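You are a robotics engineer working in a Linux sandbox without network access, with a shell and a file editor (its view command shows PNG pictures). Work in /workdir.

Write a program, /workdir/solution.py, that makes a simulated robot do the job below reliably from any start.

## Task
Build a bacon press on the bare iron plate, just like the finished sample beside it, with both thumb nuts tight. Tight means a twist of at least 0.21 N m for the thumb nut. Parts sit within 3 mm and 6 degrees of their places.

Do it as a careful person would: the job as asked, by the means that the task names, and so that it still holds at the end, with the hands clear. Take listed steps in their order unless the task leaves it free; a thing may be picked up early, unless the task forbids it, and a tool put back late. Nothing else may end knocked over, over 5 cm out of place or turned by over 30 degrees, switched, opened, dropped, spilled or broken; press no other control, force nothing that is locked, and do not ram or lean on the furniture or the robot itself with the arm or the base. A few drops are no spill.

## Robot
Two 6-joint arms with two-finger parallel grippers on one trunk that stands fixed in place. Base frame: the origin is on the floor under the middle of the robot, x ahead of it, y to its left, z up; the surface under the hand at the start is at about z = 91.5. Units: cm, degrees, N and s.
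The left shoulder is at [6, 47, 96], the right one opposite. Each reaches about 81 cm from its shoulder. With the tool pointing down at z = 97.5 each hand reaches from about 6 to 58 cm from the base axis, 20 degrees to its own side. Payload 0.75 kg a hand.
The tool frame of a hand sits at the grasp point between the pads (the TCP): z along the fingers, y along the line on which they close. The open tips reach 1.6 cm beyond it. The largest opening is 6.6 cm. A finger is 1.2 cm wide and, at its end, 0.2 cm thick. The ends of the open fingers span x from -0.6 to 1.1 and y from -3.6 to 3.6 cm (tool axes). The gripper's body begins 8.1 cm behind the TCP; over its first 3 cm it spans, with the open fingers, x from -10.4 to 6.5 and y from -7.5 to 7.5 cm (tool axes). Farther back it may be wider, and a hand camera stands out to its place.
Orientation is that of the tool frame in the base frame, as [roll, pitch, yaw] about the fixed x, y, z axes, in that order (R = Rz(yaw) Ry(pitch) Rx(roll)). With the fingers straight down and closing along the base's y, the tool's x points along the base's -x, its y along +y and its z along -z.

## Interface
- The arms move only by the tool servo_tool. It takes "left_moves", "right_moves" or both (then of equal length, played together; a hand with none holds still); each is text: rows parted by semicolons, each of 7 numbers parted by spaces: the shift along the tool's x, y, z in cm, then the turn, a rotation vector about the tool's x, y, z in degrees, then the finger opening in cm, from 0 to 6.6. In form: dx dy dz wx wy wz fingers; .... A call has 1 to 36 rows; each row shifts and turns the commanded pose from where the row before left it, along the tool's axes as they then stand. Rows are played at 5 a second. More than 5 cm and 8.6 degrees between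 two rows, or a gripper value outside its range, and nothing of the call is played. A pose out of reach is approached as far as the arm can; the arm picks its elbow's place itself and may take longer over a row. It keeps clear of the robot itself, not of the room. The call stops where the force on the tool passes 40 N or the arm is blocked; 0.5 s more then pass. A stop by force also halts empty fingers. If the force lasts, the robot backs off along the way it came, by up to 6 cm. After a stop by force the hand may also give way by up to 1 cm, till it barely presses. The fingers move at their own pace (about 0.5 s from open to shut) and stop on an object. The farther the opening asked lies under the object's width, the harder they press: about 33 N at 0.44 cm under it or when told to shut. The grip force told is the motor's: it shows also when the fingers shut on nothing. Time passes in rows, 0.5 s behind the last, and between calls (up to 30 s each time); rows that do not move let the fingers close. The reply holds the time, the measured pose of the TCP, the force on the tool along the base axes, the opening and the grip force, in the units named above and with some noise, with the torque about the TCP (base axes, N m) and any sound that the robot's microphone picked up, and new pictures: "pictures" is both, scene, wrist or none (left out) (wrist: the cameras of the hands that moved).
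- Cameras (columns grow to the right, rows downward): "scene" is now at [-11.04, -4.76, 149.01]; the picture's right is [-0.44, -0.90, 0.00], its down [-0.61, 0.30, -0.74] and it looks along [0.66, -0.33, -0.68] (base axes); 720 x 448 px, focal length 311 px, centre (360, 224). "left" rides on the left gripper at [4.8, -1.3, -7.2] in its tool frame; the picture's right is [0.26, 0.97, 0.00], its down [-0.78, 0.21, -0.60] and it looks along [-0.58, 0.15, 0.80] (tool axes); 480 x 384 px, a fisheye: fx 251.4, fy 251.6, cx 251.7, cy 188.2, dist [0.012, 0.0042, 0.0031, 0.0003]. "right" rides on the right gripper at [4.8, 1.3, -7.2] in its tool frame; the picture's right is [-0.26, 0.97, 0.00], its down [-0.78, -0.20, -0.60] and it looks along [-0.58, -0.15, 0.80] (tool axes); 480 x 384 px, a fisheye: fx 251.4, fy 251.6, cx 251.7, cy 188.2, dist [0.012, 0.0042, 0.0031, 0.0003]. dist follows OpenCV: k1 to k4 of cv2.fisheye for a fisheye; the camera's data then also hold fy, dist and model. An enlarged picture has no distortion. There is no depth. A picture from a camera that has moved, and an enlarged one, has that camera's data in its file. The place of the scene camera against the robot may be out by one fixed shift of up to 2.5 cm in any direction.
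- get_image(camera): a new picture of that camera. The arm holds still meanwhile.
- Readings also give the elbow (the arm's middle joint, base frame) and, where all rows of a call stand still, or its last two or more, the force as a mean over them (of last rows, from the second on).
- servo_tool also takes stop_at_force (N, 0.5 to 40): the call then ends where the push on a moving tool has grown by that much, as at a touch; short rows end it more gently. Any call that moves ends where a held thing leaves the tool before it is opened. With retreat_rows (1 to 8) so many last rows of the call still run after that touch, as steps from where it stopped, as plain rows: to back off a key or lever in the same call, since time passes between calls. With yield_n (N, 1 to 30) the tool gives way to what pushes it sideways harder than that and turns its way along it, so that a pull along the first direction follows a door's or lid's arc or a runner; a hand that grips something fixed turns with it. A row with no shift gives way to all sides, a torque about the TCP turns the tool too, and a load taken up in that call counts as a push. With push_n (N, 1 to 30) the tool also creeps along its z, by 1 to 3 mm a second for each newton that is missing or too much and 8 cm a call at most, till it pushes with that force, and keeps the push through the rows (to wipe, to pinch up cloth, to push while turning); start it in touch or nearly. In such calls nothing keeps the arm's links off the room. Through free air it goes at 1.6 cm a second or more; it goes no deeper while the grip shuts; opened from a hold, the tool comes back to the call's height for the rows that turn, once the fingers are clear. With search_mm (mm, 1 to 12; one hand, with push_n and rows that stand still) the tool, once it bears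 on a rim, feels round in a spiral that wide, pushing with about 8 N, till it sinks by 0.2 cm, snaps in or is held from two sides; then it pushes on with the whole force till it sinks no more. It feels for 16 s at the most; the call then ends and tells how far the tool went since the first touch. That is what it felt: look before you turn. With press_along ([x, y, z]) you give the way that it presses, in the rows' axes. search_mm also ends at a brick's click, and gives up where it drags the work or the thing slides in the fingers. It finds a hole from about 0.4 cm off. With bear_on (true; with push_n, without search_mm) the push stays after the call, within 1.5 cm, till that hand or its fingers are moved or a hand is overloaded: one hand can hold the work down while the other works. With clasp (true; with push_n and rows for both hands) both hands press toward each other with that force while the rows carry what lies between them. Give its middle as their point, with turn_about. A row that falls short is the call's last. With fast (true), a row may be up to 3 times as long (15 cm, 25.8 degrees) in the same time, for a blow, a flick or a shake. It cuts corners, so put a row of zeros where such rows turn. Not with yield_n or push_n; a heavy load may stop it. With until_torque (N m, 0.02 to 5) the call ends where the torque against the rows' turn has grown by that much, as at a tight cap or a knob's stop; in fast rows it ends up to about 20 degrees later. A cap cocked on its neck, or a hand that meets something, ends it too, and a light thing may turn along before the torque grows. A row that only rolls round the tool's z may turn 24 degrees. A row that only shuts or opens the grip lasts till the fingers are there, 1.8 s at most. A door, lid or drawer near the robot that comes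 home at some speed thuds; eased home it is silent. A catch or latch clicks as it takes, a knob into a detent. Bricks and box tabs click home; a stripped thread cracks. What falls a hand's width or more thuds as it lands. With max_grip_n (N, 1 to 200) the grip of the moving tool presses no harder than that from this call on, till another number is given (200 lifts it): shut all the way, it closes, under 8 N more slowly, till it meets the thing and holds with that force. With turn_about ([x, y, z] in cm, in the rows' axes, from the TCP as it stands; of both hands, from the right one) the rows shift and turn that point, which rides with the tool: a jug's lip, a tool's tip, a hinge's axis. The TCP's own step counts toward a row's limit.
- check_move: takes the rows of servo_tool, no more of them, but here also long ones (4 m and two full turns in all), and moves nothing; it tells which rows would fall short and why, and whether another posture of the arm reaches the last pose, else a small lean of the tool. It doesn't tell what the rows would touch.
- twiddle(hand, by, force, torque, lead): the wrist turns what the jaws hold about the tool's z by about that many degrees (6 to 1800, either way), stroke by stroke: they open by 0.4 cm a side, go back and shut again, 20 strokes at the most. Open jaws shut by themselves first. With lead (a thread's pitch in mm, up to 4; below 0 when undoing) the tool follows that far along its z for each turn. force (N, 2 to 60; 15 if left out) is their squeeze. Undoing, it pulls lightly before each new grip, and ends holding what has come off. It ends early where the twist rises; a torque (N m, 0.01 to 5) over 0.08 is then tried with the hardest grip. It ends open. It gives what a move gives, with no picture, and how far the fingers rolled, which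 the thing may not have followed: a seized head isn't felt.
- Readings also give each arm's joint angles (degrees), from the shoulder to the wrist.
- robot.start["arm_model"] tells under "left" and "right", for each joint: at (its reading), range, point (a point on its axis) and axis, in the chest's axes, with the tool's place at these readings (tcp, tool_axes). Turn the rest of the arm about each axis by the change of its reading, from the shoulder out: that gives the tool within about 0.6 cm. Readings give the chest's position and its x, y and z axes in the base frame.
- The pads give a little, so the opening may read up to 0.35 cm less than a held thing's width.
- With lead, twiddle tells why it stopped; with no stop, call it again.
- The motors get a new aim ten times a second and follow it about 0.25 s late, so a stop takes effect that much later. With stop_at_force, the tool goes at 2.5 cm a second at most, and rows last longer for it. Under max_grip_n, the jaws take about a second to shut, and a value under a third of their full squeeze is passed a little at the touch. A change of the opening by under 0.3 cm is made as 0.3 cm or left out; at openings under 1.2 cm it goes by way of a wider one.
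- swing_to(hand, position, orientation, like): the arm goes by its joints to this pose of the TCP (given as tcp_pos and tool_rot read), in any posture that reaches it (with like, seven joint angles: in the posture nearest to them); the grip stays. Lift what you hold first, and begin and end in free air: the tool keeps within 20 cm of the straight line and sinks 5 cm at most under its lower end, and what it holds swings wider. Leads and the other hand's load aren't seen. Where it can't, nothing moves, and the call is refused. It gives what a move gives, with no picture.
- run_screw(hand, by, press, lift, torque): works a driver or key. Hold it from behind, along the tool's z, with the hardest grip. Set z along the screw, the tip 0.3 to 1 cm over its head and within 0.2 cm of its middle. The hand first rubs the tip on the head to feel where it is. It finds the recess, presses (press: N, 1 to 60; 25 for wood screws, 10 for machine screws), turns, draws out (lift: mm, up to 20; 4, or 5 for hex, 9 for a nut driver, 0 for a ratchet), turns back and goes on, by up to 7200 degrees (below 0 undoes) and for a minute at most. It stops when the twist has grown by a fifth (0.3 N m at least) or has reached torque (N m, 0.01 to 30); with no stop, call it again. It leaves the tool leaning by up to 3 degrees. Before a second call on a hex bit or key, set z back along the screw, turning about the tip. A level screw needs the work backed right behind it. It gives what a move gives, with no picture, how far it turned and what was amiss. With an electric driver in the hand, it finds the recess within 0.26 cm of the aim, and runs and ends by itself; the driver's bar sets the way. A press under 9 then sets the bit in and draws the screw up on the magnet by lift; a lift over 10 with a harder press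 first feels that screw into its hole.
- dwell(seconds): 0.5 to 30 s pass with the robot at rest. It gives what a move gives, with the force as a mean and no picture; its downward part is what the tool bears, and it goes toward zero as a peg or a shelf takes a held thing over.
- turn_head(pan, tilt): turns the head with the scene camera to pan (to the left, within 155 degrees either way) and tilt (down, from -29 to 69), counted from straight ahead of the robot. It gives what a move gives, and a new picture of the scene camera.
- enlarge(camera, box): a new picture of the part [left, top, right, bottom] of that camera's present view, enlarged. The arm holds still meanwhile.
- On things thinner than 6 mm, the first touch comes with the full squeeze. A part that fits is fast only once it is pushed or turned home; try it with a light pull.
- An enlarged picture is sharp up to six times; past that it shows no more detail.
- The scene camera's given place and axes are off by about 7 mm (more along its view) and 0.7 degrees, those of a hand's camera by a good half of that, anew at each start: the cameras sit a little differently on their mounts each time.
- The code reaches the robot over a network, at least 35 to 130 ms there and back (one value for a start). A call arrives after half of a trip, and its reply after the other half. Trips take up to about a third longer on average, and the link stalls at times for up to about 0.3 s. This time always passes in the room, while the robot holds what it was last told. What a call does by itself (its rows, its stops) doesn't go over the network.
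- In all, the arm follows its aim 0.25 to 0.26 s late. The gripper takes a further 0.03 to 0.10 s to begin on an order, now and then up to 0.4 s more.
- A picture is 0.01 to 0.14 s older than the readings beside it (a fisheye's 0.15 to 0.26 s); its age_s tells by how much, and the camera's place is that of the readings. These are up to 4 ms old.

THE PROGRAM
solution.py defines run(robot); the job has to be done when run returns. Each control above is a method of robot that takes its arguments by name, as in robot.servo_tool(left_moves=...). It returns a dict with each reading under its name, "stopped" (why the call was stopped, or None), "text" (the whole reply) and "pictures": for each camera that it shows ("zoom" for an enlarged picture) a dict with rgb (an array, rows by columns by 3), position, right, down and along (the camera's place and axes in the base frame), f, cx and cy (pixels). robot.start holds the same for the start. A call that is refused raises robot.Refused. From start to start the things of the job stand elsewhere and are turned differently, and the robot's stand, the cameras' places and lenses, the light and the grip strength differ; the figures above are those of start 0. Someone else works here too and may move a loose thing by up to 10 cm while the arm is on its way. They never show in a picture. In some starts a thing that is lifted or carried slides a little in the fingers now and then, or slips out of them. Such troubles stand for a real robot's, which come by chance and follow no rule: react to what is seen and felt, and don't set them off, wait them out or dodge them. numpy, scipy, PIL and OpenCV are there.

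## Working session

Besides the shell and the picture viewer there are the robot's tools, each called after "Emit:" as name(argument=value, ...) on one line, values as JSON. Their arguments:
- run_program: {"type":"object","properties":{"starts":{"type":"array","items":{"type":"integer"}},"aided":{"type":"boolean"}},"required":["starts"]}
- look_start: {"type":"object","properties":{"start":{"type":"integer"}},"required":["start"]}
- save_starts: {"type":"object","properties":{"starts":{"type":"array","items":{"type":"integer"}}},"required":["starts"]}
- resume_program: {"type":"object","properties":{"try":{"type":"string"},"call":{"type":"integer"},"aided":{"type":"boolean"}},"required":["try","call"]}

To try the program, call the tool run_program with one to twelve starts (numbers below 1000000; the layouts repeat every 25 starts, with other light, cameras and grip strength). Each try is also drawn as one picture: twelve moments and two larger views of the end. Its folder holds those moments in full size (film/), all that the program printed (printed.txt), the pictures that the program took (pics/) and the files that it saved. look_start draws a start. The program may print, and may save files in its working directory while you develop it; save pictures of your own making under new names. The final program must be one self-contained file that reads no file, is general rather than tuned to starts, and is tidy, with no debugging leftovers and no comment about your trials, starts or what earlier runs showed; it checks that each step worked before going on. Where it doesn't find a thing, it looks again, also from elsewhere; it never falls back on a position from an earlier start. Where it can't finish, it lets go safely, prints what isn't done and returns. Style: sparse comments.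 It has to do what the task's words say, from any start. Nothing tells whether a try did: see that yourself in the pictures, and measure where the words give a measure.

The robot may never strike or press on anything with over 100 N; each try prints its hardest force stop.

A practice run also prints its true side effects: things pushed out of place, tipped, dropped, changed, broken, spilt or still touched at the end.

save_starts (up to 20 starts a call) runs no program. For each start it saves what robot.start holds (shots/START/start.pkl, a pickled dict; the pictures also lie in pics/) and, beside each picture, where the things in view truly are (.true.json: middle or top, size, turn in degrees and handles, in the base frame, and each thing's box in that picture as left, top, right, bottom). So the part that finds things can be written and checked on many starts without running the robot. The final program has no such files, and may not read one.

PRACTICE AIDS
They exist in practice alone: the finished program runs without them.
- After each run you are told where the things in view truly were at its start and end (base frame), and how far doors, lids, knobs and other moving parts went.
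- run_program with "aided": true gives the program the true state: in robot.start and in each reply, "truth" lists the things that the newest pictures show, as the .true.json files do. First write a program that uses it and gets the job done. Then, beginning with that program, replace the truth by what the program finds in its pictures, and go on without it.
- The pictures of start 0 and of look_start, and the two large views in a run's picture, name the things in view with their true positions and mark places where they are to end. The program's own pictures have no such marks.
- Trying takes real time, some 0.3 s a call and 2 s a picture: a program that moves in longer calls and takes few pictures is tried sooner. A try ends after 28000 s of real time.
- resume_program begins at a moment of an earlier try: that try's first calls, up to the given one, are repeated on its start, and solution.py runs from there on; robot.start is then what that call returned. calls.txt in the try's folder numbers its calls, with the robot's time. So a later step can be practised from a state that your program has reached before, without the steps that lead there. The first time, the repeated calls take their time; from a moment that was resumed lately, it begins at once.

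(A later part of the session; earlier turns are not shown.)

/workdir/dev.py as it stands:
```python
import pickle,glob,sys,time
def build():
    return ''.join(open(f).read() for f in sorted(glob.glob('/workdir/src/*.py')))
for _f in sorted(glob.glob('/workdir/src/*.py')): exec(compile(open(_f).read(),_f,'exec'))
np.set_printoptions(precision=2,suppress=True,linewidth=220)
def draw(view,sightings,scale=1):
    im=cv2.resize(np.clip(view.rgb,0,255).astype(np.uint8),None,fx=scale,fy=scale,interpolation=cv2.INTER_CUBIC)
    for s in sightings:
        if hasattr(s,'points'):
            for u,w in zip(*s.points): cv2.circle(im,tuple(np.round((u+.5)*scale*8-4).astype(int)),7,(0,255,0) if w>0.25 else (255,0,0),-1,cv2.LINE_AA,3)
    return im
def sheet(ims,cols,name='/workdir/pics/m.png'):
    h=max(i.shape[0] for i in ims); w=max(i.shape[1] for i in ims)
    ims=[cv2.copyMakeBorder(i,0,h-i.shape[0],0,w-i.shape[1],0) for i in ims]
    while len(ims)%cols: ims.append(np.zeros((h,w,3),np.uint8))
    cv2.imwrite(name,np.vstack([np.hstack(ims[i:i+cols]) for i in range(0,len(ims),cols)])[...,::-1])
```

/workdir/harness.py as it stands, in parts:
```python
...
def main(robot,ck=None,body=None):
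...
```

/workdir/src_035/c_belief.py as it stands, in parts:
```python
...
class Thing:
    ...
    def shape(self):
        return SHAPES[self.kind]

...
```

Emit:
run_program(starts=[123,124,125,126,127,128,129,130,131,132,133,134])

```text
start 123: the program ran to its end; ended at 1080 s after 778 calls; force stops 0; side effects: none; picture: runs/035_start123/film.png
truly, at the start (base frame, cm): bacon press plate middle [52.0, -7.1, 96.9], turned -2.0 degrees; press weight middle [44.6, 15.4, 92.1], turned -65.0 degrees; copper heat shield middle [35.5, 19.7, 92.0], turned -86.0 degrees; walnut grip middle [43.0, -24.6, 92.5], turned -94.0 degrees; steel spacer middle [53.8, -17.6, 93.2], turned 43.0 degrees; brass ferrule middle [32.8, -22.4, 92.3], turned -67.0 degrees; steel spacer middle [39.4, -14.8, 93.2], turned 98.0 degrees; brass ferrule middle [38.0, -34.8, 92.3], turned 28.0 degrees; thumb nut middle [41.1, 4.7, 92.2], turned 51.0 degrees; thumb nut middle [38.1, -4.2, 92.2], turned 71.0 degrees; finished sample press middle [56.5, 17.5, 97.1], turned -90.0 degrees
truly, at the end (base frame, cm): bacon press plate middle [41.2, -27.7, 96.9], turned 47.0 degrees; press weight middle [41.2, -27.6, 93.3], turned 47.0 degrees; copper heat shield middle [41.2, -27.7, 97.0], turned -134.0 degrees; walnut grip middle [41.3, -27.7, 100.1], turned -133.0 degrees; steel spacer middle [38.0, -31.1, 95.6], turned 36.0 degrees; brass ferrule middle [44.4, -24.3, 98.3], turned -78.0 degrees; steel spacer middle [44.5, -24.3, 95.6], turned 141.0 degrees; brass ferrule middle [38.0, -31.1, 98.3], turned 74.0 degrees; thumb nut middle [44.4, -24.2, 101.8], turned -9.0 degrees; thumb nut middle [38.0, -31.1, 101.8], turned 6.0 degrees
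Setback: the ferrule is not where it was.
The press is built and both nuts are tight.

start 124: the program ran to its end; ended at 1032 s after 753 calls; force stops 0; side effects: none; picture: runs/035_start124/film.png
truly, at the start (base frame, cm): bacon press plate middle [46.5, -7.2, 96.9], turned -91.0 degrees; press weight middle [42.8, 12.4, 92.1], turned 92.0 degrees; copper heat shield middle [34.7, 11.4, 92.0], turned -100.0 degrees; walnut grip middle [58.1, -24.9, 92.5], turned -100.0 degrees; steel spacer middle [60.9, -11.4, 93.2], turned 135.0 degrees; brass ferrule middle [45.2, -38.8, 92.3], turned -178.0 degrees; steel spacer middle [37.8, -29.6, 93.2], turned -26.0 degrees; brass ferrule middle [52.5, -19.8, 92.3], turned -81.0 degrees; thumb nut middle [35.7, -5.0, 92.2], turned 76.0 degrees; thumb nut middle [40.1, -21.5, 92.2], turned -171.0 degrees
truly, at the end (base frame, cm): bacon press plate middle [39.5, -21.5, 96.9], turned -98.0 degrees; press weight middle [39.5, -21.4, 93.3], turned 82.0 degrees; copper heat shield middle [39.5, -21.4, 97.0], turned -98.0 degrees; walnut grip middle [39.4, -21.5, 100.1], turned -98.0 degrees; steel spacer middle [40.1, -16.8, 95.6], turned 157.0 degrees; brass ferrule middle [40.1, -16.8, 98.3], turned -145.0 degrees; steel spacer middle [38.8, -26.2, 95.6], turned -28.0 degrees; brass ferrule middle [38.8, -26.2, 98.3], turned -77.0 degrees; thumb nut middle [40.1, -16.9, 101.8], turned 40.0 degrees; thumb nut middle [38.8, -26.2, 101.8], turned -168.0 degrees
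The press is built and both nuts are tight.

start 125: the program ran to its end; ended at 855 s after 688 calls; force stops 0; side effects: none; picture: runs/035_start125/film.png
truly, at the start (base frame, cm): bacon press plate middle [43.5, -14.9, 96.9], turned -96.0 degrees; press weight middle [44.0, 5.0, 92.1], turned -83.0 degrees; copper heat shield middle [34.7, 2.7, 92.0], turned -102.0 degrees; walnut grip middle [47.5, -32.4, 92.5], turned -88.0 degrees; steel spacer middle [40.0, -38.7, 93.2], turned 83.0 degrees; brass ferrule middle [51.5, -44.5, 92.3], turned -129.0 degrees; steel spacer middle [39.4, -27.7, 93.2], turned -180.0 degrees; brass ferrule middle [59.8, -34.3, 92.3], turned 13.0 degrees; thumb nut middle [33.8, -9.5, 92.2], turned -110.0 degrees; thumb nut middle [33.6, -24.9, 92.2], turned -91.0 degrees
truly, at the end (base frame, cm): bacon press plate middle [42.9, -24.8, 96.9], turned -95.0 degrees; press weight middle [43.0, -24.8, 93.3], turned -95.0 degrees; copper heat shield middle [43.0, -24.7, 97.0], turned -95.0 degrees; walnut grip middle [43.0, -24.9, 100.1], turned 85.0 degrees; steel spacer middle [43.4, -20.1, 95.6], turned -147.0 degrees; brass ferrule middle [42.5, -29.5, 98.3], turned -107.0 degrees; steel spacer middle [42.6, -29.5, 95.6], turned -49.0 degrees; brass ferrule middle [43.4, -20.1, 98.3], turned 36.0 degrees; thumb nut middle [42.6, -29.4, 101.8], turned -174.0 degrees; thumb nut middle [43.3, -20.1, 101.8], turned 102.0 degrees
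Setback: the right arm stopped (stopped in row 20 (right hand): the held thing left the tool; the commanded pose is now the measured one).
Setback: the right arm stopped (stopped in row 12 (right hand): the held thing left the tool; the commanded pose is now the measured one).
The press is built and both nuts are tight.

start 126: the program ran to its end; ended at 1052 s after 776 calls; force stops 0; side effects: none; picture: runs/035_start126/film.png
truly, at the start (base frame, cm): bacon press plate middle [45.6, -12.1, 96.9], turned -94.0 degrees; press weight middle [44.0, 8.4, 92.1], turned -96.0 degrees; copper heat shield middle [34.2, 10.4, 92.0], turned -78.0 degrees; walnut grip middle [44.7, -29.9, 92.5], turned -112.0 degrees; steel spacer middle [45.9, -41.1, 93.2], turned 27.0 degrees; brass ferrule middle [38.7, -45.6, 92.3], turned 34.0 degrees; steel spacer middle [33.3, -22.2, 93.2], turned -97.0 degrees; brass ferrule middle [59.3, -20.7, 92.3], turned -179.0 degrees; thumb nut middle [34.1, -1.1, 92.2], turned 125.0 degrees; thumb nut middle [34.5, -11.1, 92.2], turned -50.0 degrees
truly, at the end (base frame, cm): bacon press plate middle [42.4, -25.3, 96.9], turned -85.0 degrees; press weight middle [42.5, -25.4, 93.3], turned -85.0 degrees; copper heat shield middle [42.4, -25.4, 97.0], turned -86.0 degrees; walnut grip middle [42.4, -25.2, 100.1], turned 96.0 degrees; steel spacer middle [42.8, -29.9, 95.6], turned 43.0 degrees; brass ferrule middle [42.8, -30.0, 98.3], turned 56.0 degrees; steel spacer middle [41.9, -20.6, 95.6], turned 121.0 degrees; brass ferrule middle [41.9, -20.7, 98.3], turned -170.0 degrees; thumb nut middle [41.9, -20.6, 101.8], turned 67.0 degrees; thumb nut middle [42.8, -30.0, 101.8], turned -114.0 degrees
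Setback: the weight is not where it was.
Setback: the right arm stopped (stopped in row 5 (right hand): the held thing left the tool; the commanded pose is now the measured one).
The press is built and both nuts are tight.

start 127: the program ran to its end; ended at 1105 s after 825 calls; force stops 0; side effects: none; picture: runs/035_start127/film.png
truly, at the start (base frame, cm): bacon press plate middle [54.6, -0.7, 96.9], turned -172.0 degrees; press weight middle [50.8, 20.3, 92.1], turned -81.0 degrees; copper heat shield middle [42.8, 18.0, 92.0], turned 91.0 degrees; walnut grip middle [59.1, -19.4, 92.5], turned -96.0 degrees; steel spacer middle [41.4, 3.2, 93.2], turned -69.0 degrees; brass ferrule middle [51.7, -18.1, 92.3], turned 85.0 degrees; steel spacer middle [46.4, -17.6, 93.2], turned 158.0 degrees; brass ferrule middle [55.9, -34.3, 92.3], turned 111.0 degrees; thumb nut middle [38.8, -1.1, 92.2], turned -1.0 degrees; thumb nut middle [40.8, -10.5, 92.2], turned 26.0 degrees; finished sample press middle [61.5, 17.5, 97.1], turned -90.0 degrees
truly, at the end (base frame, cm): bacon press plate middle [42.7, -29.6, 96.9], turned -109.0 degrees; press weight middle [42.8, -29.6, 93.3], turned -109.0 degrees; copper heat shield middle [42.7, -29.6, 97.0], turned -109.0 degrees; walnut grip middle [42.6, -29.7, 100.1], turned -109.0 degrees; steel spacer middle [44.2, -25.2, 95.6], turned -47.0 degrees; brass ferrule middle [44.3, -25.2, 98.3], turned -174.0 degrees; steel spacer middle [41.1, -34.1, 95.6], turned 140.0 degrees; brass ferrule middle [41.1, -34.0, 98.3], turned 119.0 degrees; thumb nut middle [44.2, -25.2, 101.8], turned -49.0 degrees; thumb nut middle [41.1, -34.1, 101.8], turned -35.0 degrees
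The press is built and both nuts are tight.

start 128: the program ran to its end; ended at 1024 s after 743 calls; force stops 0; side effects: none; picture: runs/035_start128/film.png
truly, at the start (base frame, cm): bacon press plate middle [50.0, -4.9, 96.9], turned -180.0 degrees; press weight middle [44.4, 9.6, 92.1], turned -105.0 degrees; copper heat shield middle [33.5, 15.4, 92.0], turned -84.0 degrees; walnut grip middle [48.2, -21.5, 92.5], turned -67.0 degrees; steel spacer middle [37.0, -14.2, 93.2], turned 173.0 degrees; brass ferrule middle [46.1, -34.6, 92.3], turned 71.0 degrees; steel spacer middle [61.1, -20.2, 93.2], turned -150.0 degrees; brass ferrule middle [33.1, -18.7, 92.3], turned -130.0 degrees; thumb nut middle [37.0, 3.7, 92.2], turned -92.0 degrees; thumb nut middle [36.5, -1.7, 92.2], turned -119.0 degrees
truly, at the end (base frame, cm): bacon press plate middle [39.7, -24.3, 96.9], turned -127.0 degrees; press weight middle [39.6, -24.3, 93.3], turned -127.0 degrees; copper heat shield middle [39.7, -24.4, 97.0], turned -127.0 degrees; walnut grip middle [39.8, -24.3, 100.1], turned -127.0 degrees; steel spacer middle [36.9, -28.0, 95.6], turned -146.0 degrees; brass ferrule middle [36.9, -28.0, 98.3], turned 104.0 degrees; steel spacer middle [42.5, -20.6, 95.6], turned -127.0 degrees; brass ferrule middle [42.6, -20.6, 98.3], turned 177.0 degrees; thumb nut middle [36.9, -28.1, 101.8], turned -141.0 degrees; thumb nut middle [42.6, -20.6, 101.8], turned -166.0 degrees
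Setback: the ferrule is not where it was.
The press is built and both nuts are tight.

start 129: the program ran to its end; ended at 1150 s after 846 calls; force stops 0; side effects: none; picture: runs/035_start129/film.png
truly, at the start (base frame, cm): bacon press plate middle [45.4, -8.0, 96.9], turned -89.0 degrees; press weight middle [42.0, 13.3, 92.1], turned -94.0 degrees; copper heat shield middle [34.2, 11.0, 92.0], turned -83.0 degrees; walnut grip middle [48.1, -29.8, 92.5], turned -86.0 degrees; steel spacer middle [58.7, -13.3, 93.2], turned 5.0 degrees; brass ferrule middle [34.5, -13.7, 92.3], turned 39.0 degrees; steel spacer middle [39.5, -38.9, 93.2], turned 27.0 degrees; brass ferrule middle [41.9, -33.0, 92.3], turned -61.0 degrees; thumb nut middle [31.4, -4.8, 92.2], turned 120.0 degrees; thumb nut middle [36.1, -22.0, 92.2], turned -81.0 degrees
truly, at the end (base frame, cm): bacon press plate middle [43.0, -24.6, 96.9], turned -84.0 degrees; press weight middle [43.0, -24.5, 93.3], turned 96.0 degrees; copper heat shield middle [43.0, -24.6, 97.0], turned -84.0 degrees; walnut grip middle [42.9, -24.7, 100.1], turned -84.0 degrees; steel spacer middle [42.5, -20.0, 95.6], turned 17.0 degrees; brass ferrule middle [43.5, -29.3, 98.3], turned 14.0 degrees; steel spacer middle [43.5, -29.3, 95.6], turned 66.0 degrees; brass ferrule middle [42.5, -20.0, 98.3], turned -109.0 degrees; thumb nut middle [42.4, -20.0, 101.8], turned 58.0 degrees; thumb nut middle [43.5, -29.3, 101.8], turned -134.0 degrees
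Setback: the ferrule is not where it was.
Setback: the right arm stopped (stopped in row 9 (right hand): the held thing left the tool; the commanded pose is now the measured one).
Setback: the right arm stopped (stopped in row 13 (right hand): the held thing left the tool; the commanded pose is now the measured one).
The press is built and both nuts are tight.

start 130: the program ran to its end; ended at 1255 s after 942 calls; force stops 0; side effects: none; picture: runs/035_start130/film.png
truly, at the start (base frame, cm): bacon press plate middle [44.2, -2.7, 96.9], turned -84.0 degrees; press weight middle [44.6, 19.3, 92.1], turned 78.0 degrees; copper heat shield middle [35.4, 18.7, 92.0], turned -106.0 degrees; walnut grip middle [43.0, -21.7, 92.5], turned -97.0 degrees; steel spacer middle [49.3, -32.8, 93.2], turned 38.0 degrees; brass ferrule middle [60.9, -3.0, 92.3], turned -157.0 degrees; steel spacer middle [33.2, -14.1, 93.2], turned -34.0 degrees; brass ferrule middle [43.1, -33.0, 92.3], turned 27.0 degrees; thumb nut middle [35.3, 3.2, 92.2], turned 174.0 degrees; thumb nut middle [30.0, -1.1, 92.2], turned -101.0 degrees
truly, at the end (base frame, cm): bacon press plate middle [40.2, -19.7, 96.9], turned -90.0 degrees; press weight middle [40.3, -19.7, 93.3], turned 90.0 degrees; copper heat shield middle [40.3, -19.8, 97.0], turned -91.0 degrees; walnut grip middle [40.3, -19.8, 100.1], turned -90.0 degrees; steel spacer middle [40.3, -24.4, 95.6], turned 52.0 degrees; brass ferrule middle [40.3, -15.0, 98.3], turned -124.0 degrees; steel spacer middle [40.3, -15.1, 95.6], turned -29.0 degrees; brass ferrule middle [40.3, -24.4, 98.3], turned 35.0 degrees; thumb nut middle [40.3, -15.0, 101.8], turned 136.0 degrees; thumb nut middle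 [40.2, -24.4, 101.8], turned -166.0 degrees
Setback: the grip does not lie on its seat.
The press is built and both nuts are tight.

start 131: the program ran to its end; ended at 1268 s after 931 calls; force stops 0; side effects: none; picture: runs/035_start131/film.png
truly, at the start (base frame, cm): bacon press plate middle [45.1, -8.3, 96.9], turned -89.0 degrees; press weight middle [46.0, 10.8, 92.1], turned 90.0 degrees; copper heat shield middle [37.5, 13.7, 92.0], turned -114.0 degrees; walnut grip middle [48.9, -28.4, 92.5], turned -76.0 degrees; steel spacer middle [37.2, -31.1, 93.2], turned -109.0 degrees; brass ferrule middle [36.0, -25.7, 92.3], turned 144.0 degrees; steel spacer middle [58.9, -11.5, 93.2], turned 175.0 degrees; brass ferrule middle [55.8, -24.2, 92.3], turned -39.0 degrees; thumb nut middle [34.1, -5.9, 92.2], turned -125.0 degrees; thumb nut middle [35.9, -20.8, 92.2], turned 137.0 degrees
truly, at the end (base frame, cm): bacon press plate middle [46.8, -27.5, 96.9], turned -81.0 degrees; press weight middle [46.9, -27.4, 93.3], turned 100.0 degrees; copper heat shield middle [46.8, -27.4, 97.0], turned 98.0 degrees; walnut grip middle [46.9, -27.4, 100.1], turned -81.0 degrees; steel spacer middle [47.6, -32.1, 95.6], turned 126.0 degrees; brass ferrule middle [47.5, -32.1, 98.3], turned 66.0 degrees; steel spacer middle [46.1, -22.9, 95.6], turned 175.0 degrees; brass ferrule middle [46.1, -22.9, 98.3], turned -109.0 degrees; thumb nut middle [47.6, -32.2, 101.8], turned 165.0 degrees; thumb nut middle [46.1, -22.9, 101.8], turned -44.0 degrees
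Setback: the grip is not where it was.
Setback: the right arm stopped (stopped in row 5 (right hand): the held thing left the tool; the commanded pose is now the measured one).
Setback: the right arm stopped (stopped in row 12 (right hand): the held thing left the tool; the commanded pose is now the measured one).
The press is built and both nuts are tight.

start 132: the program ran to its end; ended at 983 s after 720 calls; force stops 0; side effects: none; picture: runs/035_start132/film.png
truly, at the start (base frame, cm): bacon press plate middle [52.5, 2.3, 96.9], turned -154.0 degrees; press weight middle [43.5, 19.6, 92.1], turned -76.0 degrees; copper heat shield middle [32.8, 27.1, 92.0], turned 79.0 degrees; walnut grip middle [46.4, -17.0, 92.5], turned -125.0 degrees; steel spacer middle [45.4, -26.8, 93.2], turned 40.0 degrees; brass ferrule middle [35.0, 2.7, 92.3], turned -128.0 degrees; steel spacer middle [31.9, -11.2, 93.2], turned 15.0 degrees; brass ferrule middle [35.9, -30.2, 92.3], turned 147.0 degrees; thumb nut middle [29.7, 17.0, 92.2], turned -5.0 degrees; thumb nut middle [38.7, -4.2, 92.2], turned 32.0 degrees; finished sample press middle [56.5, 22.5, 97.1], turned -90.0 degrees
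truly, at the end (base frame, cm): bacon press plate middle [39.7, -23.8, 96.9], turned -128.0 degrees; press weight middle [39.7, -23.9, 93.3], turned 52.0 degrees; copper heat shield middle [39.7, -23.8, 97.0], turned 52.0 degrees; walnut grip middle [39.7, -23.9, 100.1], turned -128.0 degrees; steel spacer middle [42.6, -20.1, 95.6], turned 48.0 degrees; steel spacer middle [36.9, -27.5, 95.6], turned -6.0 degrees; brass ferrule middle [36.9, -27.5, 98.3], turned 147.0 degrees; thumb nut middle [42.6, -20.1, 101.8], turned -74.0 degrees; thumb nut middle [36.9, -27.5, 101.8], turned -173.0 degrees; finished sample press middle [56.5, 22.5, 97.1], turned -90.0 degrees
The press is built and both nuts are tight.

start 133: the program ran to its end; ended at 1354 s after 966 calls; force stops 0; side effects: none; picture: runs/035_start133/film.png
truly, at the start (base frame, cm): bacon press plate middle [48.6, -10.6, 96.9], turned 88.0 degrees; press weight middle [47.8, 8.6, 92.1], turned -80.0 degrees; copper heat shield middle [40.0, 10.5, 92.0], turned -88.0 degrees; walnut grip middle [58.0, -28.0, 92.5], turned -92.0 degrees; steel spacer middle [48.2, -36.9, 93.2], turned -77.0 degrees; brass ferrule middle [45.8, -30.7, 92.3], turned -125.0 degrees; steel spacer middle [59.2, -13.4, 93.2], turned 85.0 degrees; brass ferrule middle [38.6, -17.5, 92.3], turned -98.0 degrees; thumb nut middle [38.6, -9.8, 92.2], turned -34.0 degrees; thumb nut middle [47.0, -23.3, 92.2], turned 95.0 degrees
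truly, at the end (base frame, cm): bacon press plate middle [45.9, -28.4, 96.9], turned 90.0 degrees; press weight middle [45.9, -28.3, 93.3], turned -90.0 degrees; copper heat shield middle [45.9, -28.4, 97.0], turned -90.0 degrees; walnut grip middle [45.9, -28.4, 100.1], turned -90.0 degrees; steel spacer middle [45.9, -33.1, 95.6], turned -73.0 degrees; steel spacer middle [45.8, -23.8, 95.6], turned 81.0 degrees; brass ferrule middle [45.8, -23.8, 98.3], turned -112.0 degrees; thumb nut middle [45.8, -23.7, 101.8], turned -88.0 degrees; thumb nut middle [45.9, -33.1, 101.8], turned -177.0 degrees
Setback: the weight sticks on the stud.
The press is built and both nuts are tight.

start 134: the program ran to its end; ended at 1017 s after 761 calls; force stops 0; side effects: none; picture: runs/035_start134/film.png
truly, at the start (base frame, cm): bacon press plate middle [49.6, -7.1, 96.9], turned -91.0 degrees; press weight middle [51.8, 15.7, 92.1], turned -89.0 degrees; copper heat shield middle [41.0, 14.4, 92.0], turned -96.0 degrees; walnut grip middle [50.8, -25.7, 92.5], turned -108.0 degrees; steel spacer middle [59.5, -12.8, 93.2], turned -165.0 degrees; brass ferrule middle [41.9, -40.3, 92.3], turned -54.0 degrees; steel spacer middle [49.7, -35.9, 93.2], turned -157.0 degrees; brass ferrule middle [41.7, -30.0, 92.3], turned -112.0 degrees; thumb nut middle [38.5, 1.6, 92.2], turned 111.0 degrees; thumb nut middle [38.9, -21.9, 92.2], turned -35.0 degrees
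truly, at the end (base frame, cm): bacon press plate middle [42.5, -24.0, 96.9], turned -99.0 degrees; press weight middle [42.5, -24.0, 93.3], turned -99.0 degrees; copper heat shield middle [42.4, -24.0, 97.0], turned -99.0 degrees; walnut grip middle [42.5, -24.0, 100.1], turned -99.0 degrees; steel spacer middle [43.2, -19.4, 95.6], turned -163.0 degrees; brass ferrule middle [41.7, -28.7, 98.3], turned -41.0 degrees; steel spacer middle [41.8, -28.7, 95.6], turned -158.0 degrees; brass ferrule middle [43.2, -19.4, 98.3], turned -110.0 degrees; thumb nut middle [43.2, -19.4, 101.8], turned 53.0 degrees; thumb nut middle [41.7, -28.7, 101.8], turned -86.0 degrees
Setback: the ferrule is not where it was.
The press is built and both nuts are tight.
```

```bash
cd /workdir; ls runs/035_start132/film | tail -4; ls runs/035_start132 | head; tail -3 runs/035_start132/calls.txt | cut -c1-200; for s in 132 133; do ls runs/035_start$s/pics/*.png | tail -12 | xargs -n1 basename | tr '\n' ' '; echo; done
```

```text
08_614s.png
09_722s.png
10_848s.png
11_983s.png
calls.txt
film
film.png
pics
printed.txt
solution.py
718 977.7 s servo_tool
719 979.1 s servo_tool
720 983.1 s servo_tool
737_zoom.png 738_zoom.png 739_zoom.png 741_zoom.png 743_zoom.png 755_zoom.png 756_zoom.png 757_zoom.png 758_zoom.png 760_zoom.png 762_zoom.png 764_zoom.png 
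969_zoom.png 970_zoom.png 971_zoom.png 972_zoom.png 974_zoom.png 976_zoom.png 990_zoom.png 991_zoom.png 992_zoom.png 993_zoom.png 995_zoom.png 997_zoom.png 
```

```bash
cd /workdir && python3 - <<'EOF'
import cv2,numpy as np,glob
ims=[]
for s in (132,133):
    f=sorted(glob.glob('runs/035_start%d/pics/*_zoom.png'%s))
    for k in f[-7:-3]:
        im=cv2.imread(k); im=cv2.resize(im,(400,int(400*im.shape[0]/im.shape[1])),interpolation=cv2.INTER_AREA); ims.append(cv2.copyMakeBorder(im,0,max(0,250-im.shape[0]),0,0,0)[:250])
cv2.imwrite('pics/m.png',np.vstack([np.hstack(ims[:4]),np.hstack(ims[4:])]))
EOF
```

```text
(no output)
```

View /workdir/pics/m.png

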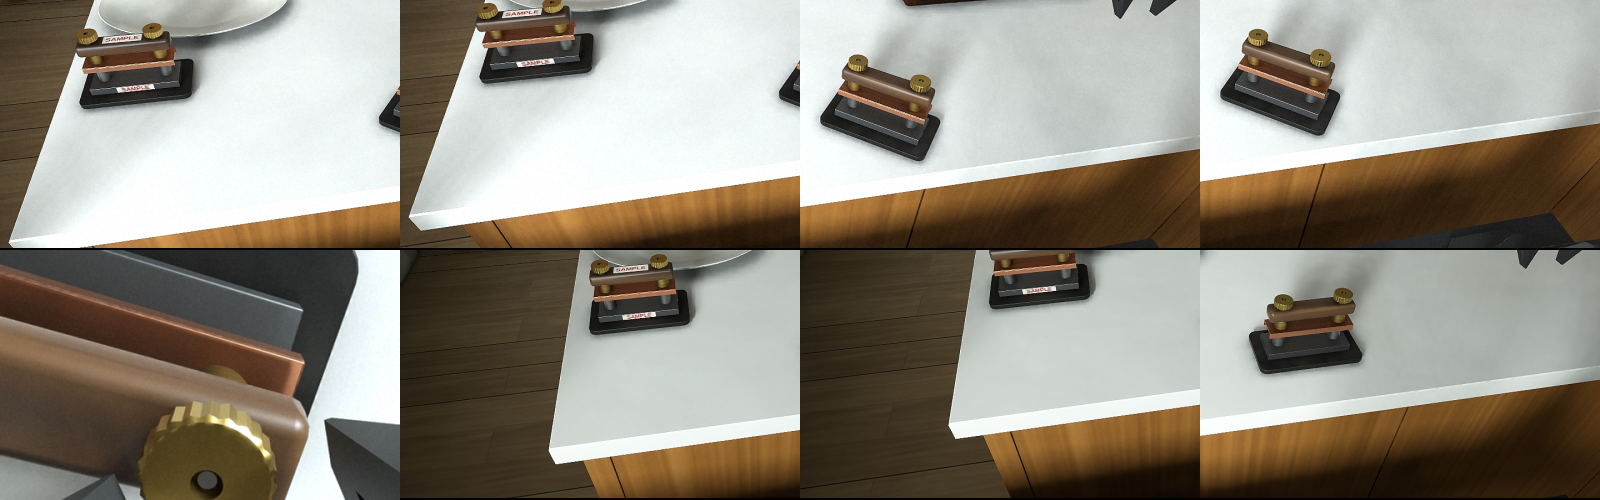

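```bash
cd /workdir && cat > solution.py <<'EOF'
import sys; sys.path.insert(0,'/workdir')
from harness import *
def run(robot): main(robot)
EOF
```

```text
(no output)
```

Emit:
run_program(starts=[130,133,135,136,137,138,139,141,142,144,146,147], aided=true)

```text
start 130: the program ran to its end; ended at 1221 s after 881 calls; force stops 0; side effects: none; picture: runs/036_start130/film.png
truly, at the start (base frame, cm): bacon press plate middle [44.2, -2.7, 96.9], turned -84.0 degrees; press weight middle [44.6, 19.3, 92.1], turned 78.0 degrees; copper heat shield middle [35.4, 18.7, 92.0], turned -106.0 degrees; walnut grip middle [43.0, -21.7, 92.5], turned -97.0 degrees; steel spacer middle [49.3, -32.8, 93.2], turned 38.0 degrees; brass ferrule middle [60.9, -3.0, 92.3], turned -157.0 degrees; steel spacer middle [33.2, -14.1, 93.2], turned -34.0 degrees; brass ferrule middle [43.1, -33.0, 92.3], turned 27.0 degrees; thumb nut middle [35.3, 3.2, 92.2], turned 174.0 degrees; thumb nut middle [30.0, -1.1, 92.2], turned -101.0 degrees
truly, at the end (base frame, cm): bacon press plate middle [38.0, -19.0, 96.9], turned -99.0 degrees; press weight middle [38.1, -19.0, 93.3], turned 81.0 degrees; copper heat shield middle [38.1, -19.0, 97.0], turned -99.0 degrees; walnut grip middle [38.1, -19.1, 100.1], turned -99.0 degrees; steel spacer middle [37.2, -23.7, 95.6], turned 57.0 degrees; brass ferrule middle [38.8, -14.5, 98.3], turned -122.0 degrees; steel spacer middle [38.7, -14.4, 95.6], turned -27.0 degrees; brass ferrule middle [37.3, -23.7, 98.3], turned 39.0 degrees; thumb nut middle [37.2, -23.7, 101.8], turned 163.0 degrees; thumb nut middle [38.8, -14.4, 101.8], turned -140.0 degrees
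Setback: the weight is not where it was.
The press is built and both nuts are tight.

start 133: the program ran to its end; ended at 1107 s after 733 calls; force stops 0; side effects: none; picture: runs/036_start133/film.png
truly, at the start (base frame, cm): bacon press plate middle [48.6, -10.6, 96.9], turned 88.0 degrees; press weight middle [47.8, 8.6, 92.1], turned -80.0 degrees; copper heat shield middle [40.0, 10.5, 92.0], turned -88.0 degrees; walnut grip middle [58.0, -28.0, 92.5], turned -92.0 degrees; steel spacer middle [48.2, -36.9, 93.2], turned -77.0 degrees; brass ferrule middle [45.8, -30.7, 92.3], turned -125.0 degrees; steel spacer middle [59.2, -13.4, 93.2], turned 85.0 degrees; brass ferrule middle [38.6, -17.5, 92.3], turned -98.0 degrees; thumb nut middle [38.6, -9.8, 92.2], turned -34.0 degrees; thumb nut middle [47.0, -23.3, 92.2], turned 95.0 degrees
truly, at the end (base frame, cm): bacon press plate middle [45.9, -27.8, 96.9], turned 90.0 degrees; press weight middle [45.8, -27.8, 93.3], turned -91.0 degrees; copper heat shield middle [45.9, -27.7, 97.0], turned -90.0 degrees; walnut grip middle [45.9, -27.7, 100.1], turned -90.0 degrees; steel spacer middle [45.8, -32.5, 95.6], turned -70.0 degrees; steel spacer middle [45.9, -23.1, 95.6], turned 83.0 degrees; brass ferrule middle [45.8, -23.1, 98.3], turned -124.0 degrees; thumb nut middle [45.9, -23.1, 101.8], turned -90.0 degrees; thumb nut middle [45.8, -32.5, 101.8], turned -177.0 degrees
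Setback: the weight is not where it was.
The press is built and both nuts are tight.

start 135: the program ran to its end; ended at 1202 s after 840 calls; force stops 0; side effects: none; picture: runs/036_start135/film.png
truly, at the start (base frame, cm): bacon press plate middle [43.2, -11.1, 96.9], turned -89.0 degrees; press weight middle [44.2, 8.4, 92.1], turned -116.0 degrees; copper heat shield middle [34.1, 9.6, 92.0], turned -101.0 degrees; walnut grip middle [53.1, -21.4, 92.5], turned -108.0 degrees; steel spacer middle [34.4, -42.4, 93.2], turned 144.0 degrees; brass ferrule middle [37.4, -26.5, 92.3], turned -107.0 degrees; steel spacer middle [58.2, -10.0, 93.2], turned -113.0 degrees; brass ferrule middle [44.8, -44.8, 92.3], turned 119.0 degrees; thumb nut middle [35.0, -3.5, 92.2], turned -101.0 degrees; thumb nut middle [35.2, -8.5, 92.2], turned -178.0 degrees; finished sample press middle [56.5, 7.5, 97.1], turned -90.0 degrees
truly, at the end (base frame, cm): bacon press plate middle [39.3, -20.1, 96.9], turned -91.0 degrees; press weight middle [39.4, -20.0, 93.3], turned -91.0 degrees; copper heat shield middle [39.2, -20.1, 97.0], turned -91.0 degrees; walnut grip middle [39.4, -20.1, 100.1], turned -92.0 degrees; steel spacer middle [39.1, -24.8, 95.6], turned 170.0 degrees; brass ferrule middle [39.4, -15.4, 98.3], turned -66.0 degrees; brass ferrule middle [39.2, -24.8, 98.3], turned 144.0 degrees; thumb nut middle [39.4, -15.4, 101.8], turned -132.0 degrees; thumb nut middle [39.2, -24.8, 101.8], turned 10.0 degrees
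Setback: r (stopped in row 4 : the held thing left the tool; the commanded pose is now the
Setback: r (stopped in row 10 : the held thing left the tool; the commanded pose is now th
The press is built and both nuts are tight.

start 136: the program ran to its end; ended at 1057 s after 795 calls; force stops 0; side effects: none; picture: runs/036_start136/film.png
truly, at the start (base frame, cm): bacon press plate middle [41.6, -10.9, 96.9], turned -91.0 degrees; press weight middle [43.7, 10.1, 92.1], turned -88.0 degrees; copper heat shield middle [35.4, 11.0, 92.0], turned -99.0 degrees; walnut grip middle [51.3, -32.8, 92.5], turned -102.0 degrees; steel spacer middle [59.2, -12.5, 93.2], turned 151.0 degrees; brass ferrule middle [57.6, -34.7, 92.3], turned -103.0 degrees; steel spacer middle [56.5, -43.5, 93.2], turned -123.0 degrees; brass ferrule middle [39.2, -42.7, 92.3], turned -169.0 degrees; thumb nut middle [32.3, -10.6, 92.2], turned -55.0 degrees; thumb nut middle [39.5, -24.5, 92.2], turned -68.0 degrees
truly, at the end (base frame, cm): bacon press plate middle [40.4, -20.4, 96.9], turned -91.0 degrees; press weight middle [40.3, -20.5, 93.3], turned -91.0 degrees; copper heat shield middle [40.4, -20.4, 97.0], turned -91.0 degrees; walnut grip middle [40.4, -20.4, 100.1], turned -91.0 degrees; steel spacer middle [40.4, -15.8, 95.6], turned 134.0 degrees; brass ferrule middle [40.2, -25.1, 98.3], turned -83.0 degrees; steel spacer middle [40.3, -25.1, 95.6], turned -95.0 degrees; brass ferrule middle [40.5, -15.7, 98.3], turned -136.0 degrees; thumb nut middle [40.5, -15.7, 101.8], turned 148.0 degrees; thumb nut middle [40.2, -25.1, 101.8], turned -130.0 degrees
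Setback: r (stopped in row 10 : the held thing left the tool; the commanded pose is now th
The press is built and both nuts are tight.

start 137: the program ran to its end; ended at 1160 s after 804 calls; force stops 0; side effects: none; picture: runs/036_start137/film.png
truly, at the start (base frame, cm): bacon press plate middle [47.7, 2.8, 96.9], turned -79.0 degrees; press weight middle [45.8, 23.2, 92.1], turned -87.0 degrees; copper heat shield middle [34.3, 23.0, 92.0], turned -88.0 degrees; walnut grip middle [40.4, -18.4, 92.5], turned -121.0 degrees; steel spacer middle [36.6, -28.0, 93.2], turned -55.0 degrees; brass ferrule middle [33.9, 0.5, 92.3], turned -79.0 degrees; steel spacer middle [44.1, -29.7, 93.2], turned 117.0 degrees; brass ferrule middle [48.7, -20.0, 92.3], turned 58.0 degrees; thumb nut middle [39.8, 15.9, 92.2], turned 88.0 degrees; thumb nut middle [34.7, -6.0, 92.2], turned -134.0 degrees; finished sample press middle [56.5, 22.5, 97.1], turned -90.0 degrees
truly, at the end (base frame, cm): bacon press plate middle [42.7, -24.2, 96.9], turned -71.0 degrees; press weight middle [42.8, -24.1, 93.3], turned -71.0 degrees; copper heat shield middle [42.8, -24.2, 97.0], turned 109.0 degrees; walnut grip middle [42.7, -24.1, 100.1], turned -71.0 degrees; steel spacer middle [41.3, -19.7, 95.6], turned -49.0 degrees; brass ferrule middle [44.2, -28.6, 98.3], turned -115.0 degrees; steel spacer middle [44.3, -28.7, 95.6], turned 120.0 degrees; brass ferrule middle [41.2, -19.8, 98.3], turned 142.0 degrees; thumb nut middle [41.2, -19.7, 101.8], turned 14.0 degrees; thumb nut middle [44.2, -28.6, 101.8], turned 160.0 degrees; finished sample press middle [56.5, 22.5, 97.1], turned -90.0 degrees
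Setback: the ferrule is not where it was.
The press is built and both nuts are tight.

start 138: the program ran to its end; ended at 884 s after 656 calls; force stops 0; side effects: none; picture: runs/036_start138/film.png
truly, at the start (base frame, cm): bacon press plate middle [52.2, -14.0, 96.9], turned -2.0 degrees; press weight middle [46.3, 5.0, 92.1], turned -102.0 degrees; copper heat shield middle [35.8, 2.2, 92.0], turned -107.0 degrees; walnut grip middle [47.2, -33.2, 92.5], turned -76.0 degrees; steel spacer middle [33.3, -41.8, 93.2], turned -22.0 degrees; brass ferrule middle [45.4, -22.5, 92.3], turned -130.0 degrees; steel spacer middle [54.3, -27.1, 93.2], turned 156.0 degrees; brass ferrule middle [34.5, -32.0, 92.3], turned -8.0 degrees; thumb nut middle [39.5, -14.3, 92.2], turned -62.0 degrees; thumb nut middle [40.3, -24.3, 92.2], turned 172.0 degrees
truly, at the end (base frame, cm): bacon press plate middle [41.2, -25.2, 96.9], turned 23.0 degrees; press weight middle [41.2, -25.1, 93.3], turned -157.0 degrees; copper heat shield middle [41.1, -25.2, 97.0], turned -157.0 degrees; walnut grip middle [41.1, -25.3, 100.1], turned -157.0 degrees; steel spacer middle [36.8, -27.1, 95.6], turned -2.0 degrees; brass ferrule middle [36.8, -27.0, 98.3], turned 3.0 degrees; thumb nut middle [45.5, -23.4, 101.8], turned 110.0 degrees; thumb nut middle [36.8, -27.1, 101.8], turned 160.0 degrees
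Setback: the spacer is not where it was.
The press is built and both nuts are tight.

start 139: the program ran to its end; ended at 1004 s after 709 calls; force stops 0; side effects: none; picture: runs/036_start139/film.png
truly, at the start (base frame, cm): bacon press plate middle [45.1, -7.0, 96.9], turned -90.0 degrees; press weight middle [42.6, 12.9, 92.1], turned -84.0 degrees; copper heat shield middle [33.5, 16.0, 92.0], turned -86.0 degrees; walnut grip middle [49.3, -24.4, 92.5], turned -74.0 degrees; steel spacer middle [38.9, -18.9, 93.2], turned -168.0 degrees; brass ferrule middle [33.7, -27.8, 92.3], turned 61.0 degrees; steel spacer middle [32.7, 4.5, 93.2], turned -82.0 degrees; brass ferrule middle [59.9, -19.0, 92.3], turned -173.0 degrees; thumb nut middle [36.5, -6.4, 92.2], turned -102.0 degrees; thumb nut middle [33.4, -15.4, 92.2], turned -95.0 degrees
truly, at the end (base frame, cm): bacon press plate middle [42.7, -24.6, 96.9], turned -88.0 degrees; press weight middle [42.7, -24.7, 93.3], turned -88.0 degrees; copper heat shield middle [42.8, -24.6, 97.0], turned -88.0 degrees; walnut grip middle [42.8, -24.6, 100.1], turned -88.0 degrees; steel spacer middle [43.0, -29.3, 95.6], turned -118.0 degrees; brass ferrule middle [42.9, -29.4, 98.3], turned -70.0 degrees; steel spacer middle [42.5, -19.9, 95.6], turned -110.0 degrees; brass ferrule middle [42.6, -19.9, 98.3], turned -165.0 degrees; thumb nut middle [42.9, -29.3, 101.8], turned -168.0 degrees; thumb nut middle [42.6, -19.9, 101.8], turned 109.0 degrees
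The press is built and both nuts are tight.

start 141: the program ran to its end; ended at 1317 s after 935 calls; force stops 0; side effects: none; picture: runs/036_start141/film.png
truly, at the start (base frame, cm): bacon press plate middle [57.3, 4.3, 96.9], turned -176.0 degrees; press weight middle [48.3, 26.1, 92.1], turned 130.0 degrees; copper heat shield middle [37.9, 27.9, 92.0], turned 86.0 degrees; walnut grip middle [41.5, -17.7, 92.5], turned -118.0 degrees; steel spacer middle [40.9, 7.9, 93.2], turned 176.0 degrees; brass ferrule middle [53.9, -5.1, 92.3], turned 7.0 degrees; steel spacer middle [62.3, -17.8, 93.2], turned -4.0 degrees; brass ferrule middle [40.8, 15.4, 92.3], turned 76.0 degrees; thumb nut middle [46.6, 15.1, 92.2], turned 114.0 degrees; thumb nut middle [36.1, -2.3, 92.2], turned -125.0 degrees; finished sample press middle [61.5, 22.5, 97.1], turned -90.0 degrees
truly, at the end (base frame, cm): bacon press plate middle [44.0, -28.3, 96.9], turned -115.0 degrees; press weight middle [44.1, -28.3, 93.3], turned 65.0 degrees; copper heat shield middle [43.9, -28.3, 97.0], turned -115.0 degrees; walnut grip middle [44.0, -28.2, 100.1], turned -115.0 degrees; steel spacer middle [46.0, -24.0, 95.6], turned 11.0 degrees; brass ferrule middle [42.0, -32.5, 98.3], turned -13.0 degrees; steel spacer middle [42.1, -32.5, 95.6], turned -12.0 degrees; brass ferrule middle [46.0, -24.0, 98.3], turned 34.0 degrees; thumb nut middle [46.0, -24.0, 101.8], turned 37.0 degrees; thumb nut middle [42.0, -32.5, 101.8], turned 165.0 degrees
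Setback: the spacer is not where it was.
Setback: the spacer has slipped.
Setback: r (stopped in row 26 : the held thing left the tool; the commanded pose is now th
The press is built and both nuts are tight.

start 142: the program ran to its end; ended at 1103 s after 782 calls; force stops 0; side effects: none; picture: runs/036_start142/film.png
truly, at the start (base frame, cm): bacon press plate middle [45.0, 4.0, 96.9], turned -90.0 degrees; press weight middle [44.3, 25.3, 92.1], turned -93.0 degrees; copper heat shield middle [36.4, 22.8, 92.0], turned -92.0 degrees; walnut grip middle [53.1, -13.5, 92.5], turned -60.0 degrees; steel spacer middle [52.9, 7.4, 93.2], turned -145.0 degrees; brass ferrule middle [39.3, -22.2, 92.3], turned -25.0 degrees; steel spacer middle [38.9, -8.0, 93.2], turned -44.0 degrees; brass ferrule middle [44.5, -17.6, 92.3], turned -117.0 degrees; thumb nut middle [29.6, 15.5, 92.2], turned 119.0 degrees; thumb nut middle [34.2, 5.0, 92.2], turned 32.0 degrees; finished sample press middle [56.5, 22.5, 97.1], turned -90.0 degrees
truly, at the end (base frame, cm): bacon press plate middle [39.7, -20.3, 96.9], turned -91.0 degrees; press weight middle [39.7, -20.3, 93.3], turned 90.0 degrees; copper heat shield middle [39.7, -20.3, 97.0], turned -92.0 degrees; walnut grip middle [39.6, -20.3, 100.1], turned -92.0 degrees; steel spacer middle [39.8, -15.6, 95.6], turned 148.0 degrees; brass ferrule middle [39.6, -24.9, 98.3], turned -29.0 degrees; steel spacer middle [39.6, -25.0, 95.6], turned -148.0 degrees; brass ferrule middle [39.9, -15.5, 98.3], turned -109.0 degrees; thumb nut middle [39.6, -25.0, 101.8], turned 68.0 degrees; thumb nut middle [39.8, -15.6, 101.8], turned -24.0 degrees; finished sample press middle [56.5, 22.5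, 97.1], turned -90.0 degrees
The press is built and both nuts are tight.

start 144: the program ran to its end; ended at 1023 s after 722 calls; force stops 0; side effects: none; picture: runs/036_start144/film.png
truly, at the start (base frame, cm): bacon press plate middle [57.0, -5.3, 96.9], turned 6.0 degrees; press weight middle [49.9, 18.8, 92.1], turned -101.0 degrees; copper heat shield middle [39.3, 16.3, 92.0], turned 63.0 degrees; walnut grip middle [56.7, -22.6, 92.5], turned -97.0 degrees; steel spacer middle [38.8, -20.3, 93.2], turned 154.0 degrees; brass ferrule middle [44.5, -21.3, 92.3], turned -106.0 degrees; steel spacer middle [39.5, -11.7, 93.2], turned -164.0 degrees; brass ferrule middle [38.2, -29.4, 92.3], turned -130.0 degrees; thumb nut middle [41.0, 5.2, 92.2], turned 63.0 degrees; thumb nut middle [39.6, -2.1, 92.2], turned 165.0 degrees; finished sample press middle [61.5, 17.5, 97.1], turned -90.0 degrees
truly, at the end (base frame, cm): bacon press plate middle [45.2, -35.1, 96.9], turned 51.0 degrees; press weight middle [45.2, -35.2, 93.3], turned -128.0 degrees; copper heat shield middle [45.2, -35.0, 97.0], turned 51.0 degrees; walnut grip middle [45.1, -35.1, 100.1], turned 51.0 degrees; steel spacer middle [48.1, -31.4, 95.6], turned 133.0 degrees; brass ferrule middle [42.2, -38.7, 98.3], turned -131.0 degrees; steel spacer middle [42.3, -38.7, 95.6], turned 160.0 degrees; brass ferrule middle [48.1, -31.4, 98.3], turned -125.0 degrees; thumb nut middle [48.1, -31.4, 101.8], turned -11.0 degrees; thumb nut middle [42.2, -38.8, 101.8], turned 86.0 degrees
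Setback: the ferrule is not where it was.
The press is built and both nuts are tight.

start 146: the program ran to its end; ended at 821 s after 583 calls; force stops 0; side effects: none; picture: runs/036_start146/film.png
truly, at the start (base frame, cm): bacon press plate middle [46.9, -16.9, 96.9], turned -81.0 degrees; press weight middle [46.0, 5.5, 92.1], turned -98.0 degrees; copper heat shield middle [35.8, 4.8, 92.0], turned -98.0 degrees; walnut grip middle [50.3, -35.6, 92.5], turned -118.0 degrees; steel spacer middle [36.4, -19.3, 93.2], turned 161.0 degrees; brass ferrule middle [39.5, -35.4, 92.3], turned -44.0 degrees; steel spacer middle [58.4, -22.7, 93.2], turned -47.0 degrees; brass ferrule middle [37.9, -30.7, 92.3], turned -95.0 degrees; thumb nut middle [35.0, -12.3, 92.2], turned -169.0 degrees; thumb nut middle [35.6, -25.4, 92.2], turned -145.0 degrees
truly, at the end (base frame, cm): bacon press plate middle [48.3, -33.8, 96.9], turned -82.0 degrees; press weight middle [48.4, -33.8, 93.3], turned -82.0 degrees; copper heat shield middle [48.3, -33.7, 97.0], turned -83.0 degrees; walnut grip middle [48.3, -33.9, 100.1], turned -82.0 degrees; steel spacer middle [49.0, -38.4, 95.6], turned 128.0 degrees; brass ferrule middle [47.7, -29.1, 98.3], turned -161.0 degrees; steel spacer middle [47.7, -29.1, 95.6], turned -51.0 degrees; brass ferrule middle [49.0, -38.4, 98.3], turned -173.0 degrees; thumb nut middle [49.0, -38.4, 101.8], turned 109.0 degrees; thumb nut middle [47.7, -29.1, 101.8], turned 148.0 degrees
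Setback: the grip is not where it was.
The press is built and both nuts are tight.

start 147: the program ran to its end; ended at 1120 s after 841 calls; force stops 0; side effects: none; picture: runs/036_start147/film.png
truly, at the start (base frame, cm): bacon press plate middle [44.4, -6.2, 96.9], turned -82.0 degrees; press weight middle [56.3, -15.9, 92.1], turned 77.0 degrees; copper heat shield middle [38.6, 12.6, 92.0], turned 151.0 degrees; walnut grip middle [48.6, -26.0, 92.5], turned -87.0 degrees; steel spacer middle [55.7, -27.0, 93.2], turned -47.0 degrees; brass ferrule middle [40.7, -21.9, 92.3], turned 86.0 degrees; steel spacer middle [43.2, -29.5, 93.2], turned -144.0 degrees; brass ferrule middle [44.7, -41.9, 92.3], turned -19.0 degrees; thumb nut middle [34.7, 1.0, 92.2], turned -63.0 degrees; thumb nut middle [34.5, -21.9, 92.2], turned -160.0 degrees
truly, at the end (base frame, cm): bacon press plate middle [38.7, -20.8, 96.9], turned -91.0 degrees; press weight middle [38.7, -20.9, 93.3], turned 90.0 degrees; copper heat shield middle [38.8, -20.7, 97.0], turned 89.0 degrees; walnut grip middle [38.8, -20.7, 100.1], turned -91.0 degrees; steel spacer middle [38.7, -16.1, 95.6], turned -42.0 degrees; brass ferrule middle [38.8, -16.1, 98.3], turned 122.0 degrees; steel spacer middle [38.7, -25.5, 95.6], turned -137.0 degrees; brass ferrule middle [38.7, -25.5, 98.3], turned 6.0 degrees; thumb nut middle [38.8, -16.1, 101.8], turned -116.0 degrees; thumb nut middle [38.7, -25.5, 101.8], turned 159.0 degrees
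The press is built and both nuts are tight.
```

```bash
cd /workdir && cp solution_035.py solution.py && cmp solution.py runs/035_start123/solution.py && echo same && python3 -c "import solution; print(solution.run)" && wc -l solution.py && grep -nE "open\(|pickle|truth|np\.load|imread|imwrite" solution.py; grep -nE "^\s*#|  # " solution.py | head -100
```

```text
same
<function run at 0x7fae347818a0>
2076 solution.py
29:# ---------------------------------------------------------------- geometry
98:# ---------------------------------------------------------------- shapes
245:# ---------------------------------------------------------------- pictures
406:# ---------------------------------------------------------------- estimates
497:# ---------------------------------------------------------------- arms
501:SAG = 0.048 * DEG  # what the shoulder needs on top of that to lift the arm, for each cm of reach
502:SPARED = np.array([0, 0.6, 0, 0.3, 0, 0]) * DEG  # smaller moves of these joints are left to the others
503:LADEN = np.array([[0, 0, -0.6, 0, 0, 0], [0, -0.15, -0.7, 0, 0, 0]]) * DEG  # more lead for carrying the weight
504:# Elbow angles, without and with the weight: near full stretch the joints' friction reads as a large force.
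506:LEVERAGE = 95.0  # the tool's reach plus twice the elbow's: beyond this the shoulder is too weak to raise the weight
770:# ---------------------------------------------------------------- the view from the head
773:# Brightness against the table top, and the log ratios of red to green and of green to blue.
907:# ---------------------------------------------------------------- keeping track of things
909:# The stack as on the sample, from below: part, place along the plate, height of its underside.
913:ASKEW = np.array([0, 0, 0.25, 4 * DEG, 4 * DEG, 0])  # more doubt about a propped part
933:        self.phantoms = []  # (shape, pose) of what was taken for a part but is none
1166:# ---------------------------------------------------------------- planning
1168:# Height of the finger tips over a part's underside, and how far up the pads its middle lies.
1173:# Turning a toppled part over: what it becomes, the hand's lean as it takes it, and its lean and tilt as it lets go.
1181:END_HOLD = 5.6  # how far from its middle the shield is taken to turn it over
1182:STATION = 33.0, 47.5  # distances from the shoulder at which a stud can be worked on from straight above
1217:        self.fumbles = []  # tool poses at which a grasp has failed
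1502:# ---------------------------------------------------------------- handling
1800:# ---------------------------------------------------------------- building
1802:AMPLE, FIRM = 0.36, 0.26  # N m, as felt: a twist that is plenty, and one that is enough if the fingers then slip
1812:        self.due = [-2, -1, -2, -1]  # tightening one nut can ease the other, so each gets a second turn
1868:            # A bar that catches at one end swings in the fingers, so that the hand shows only half of it.
```

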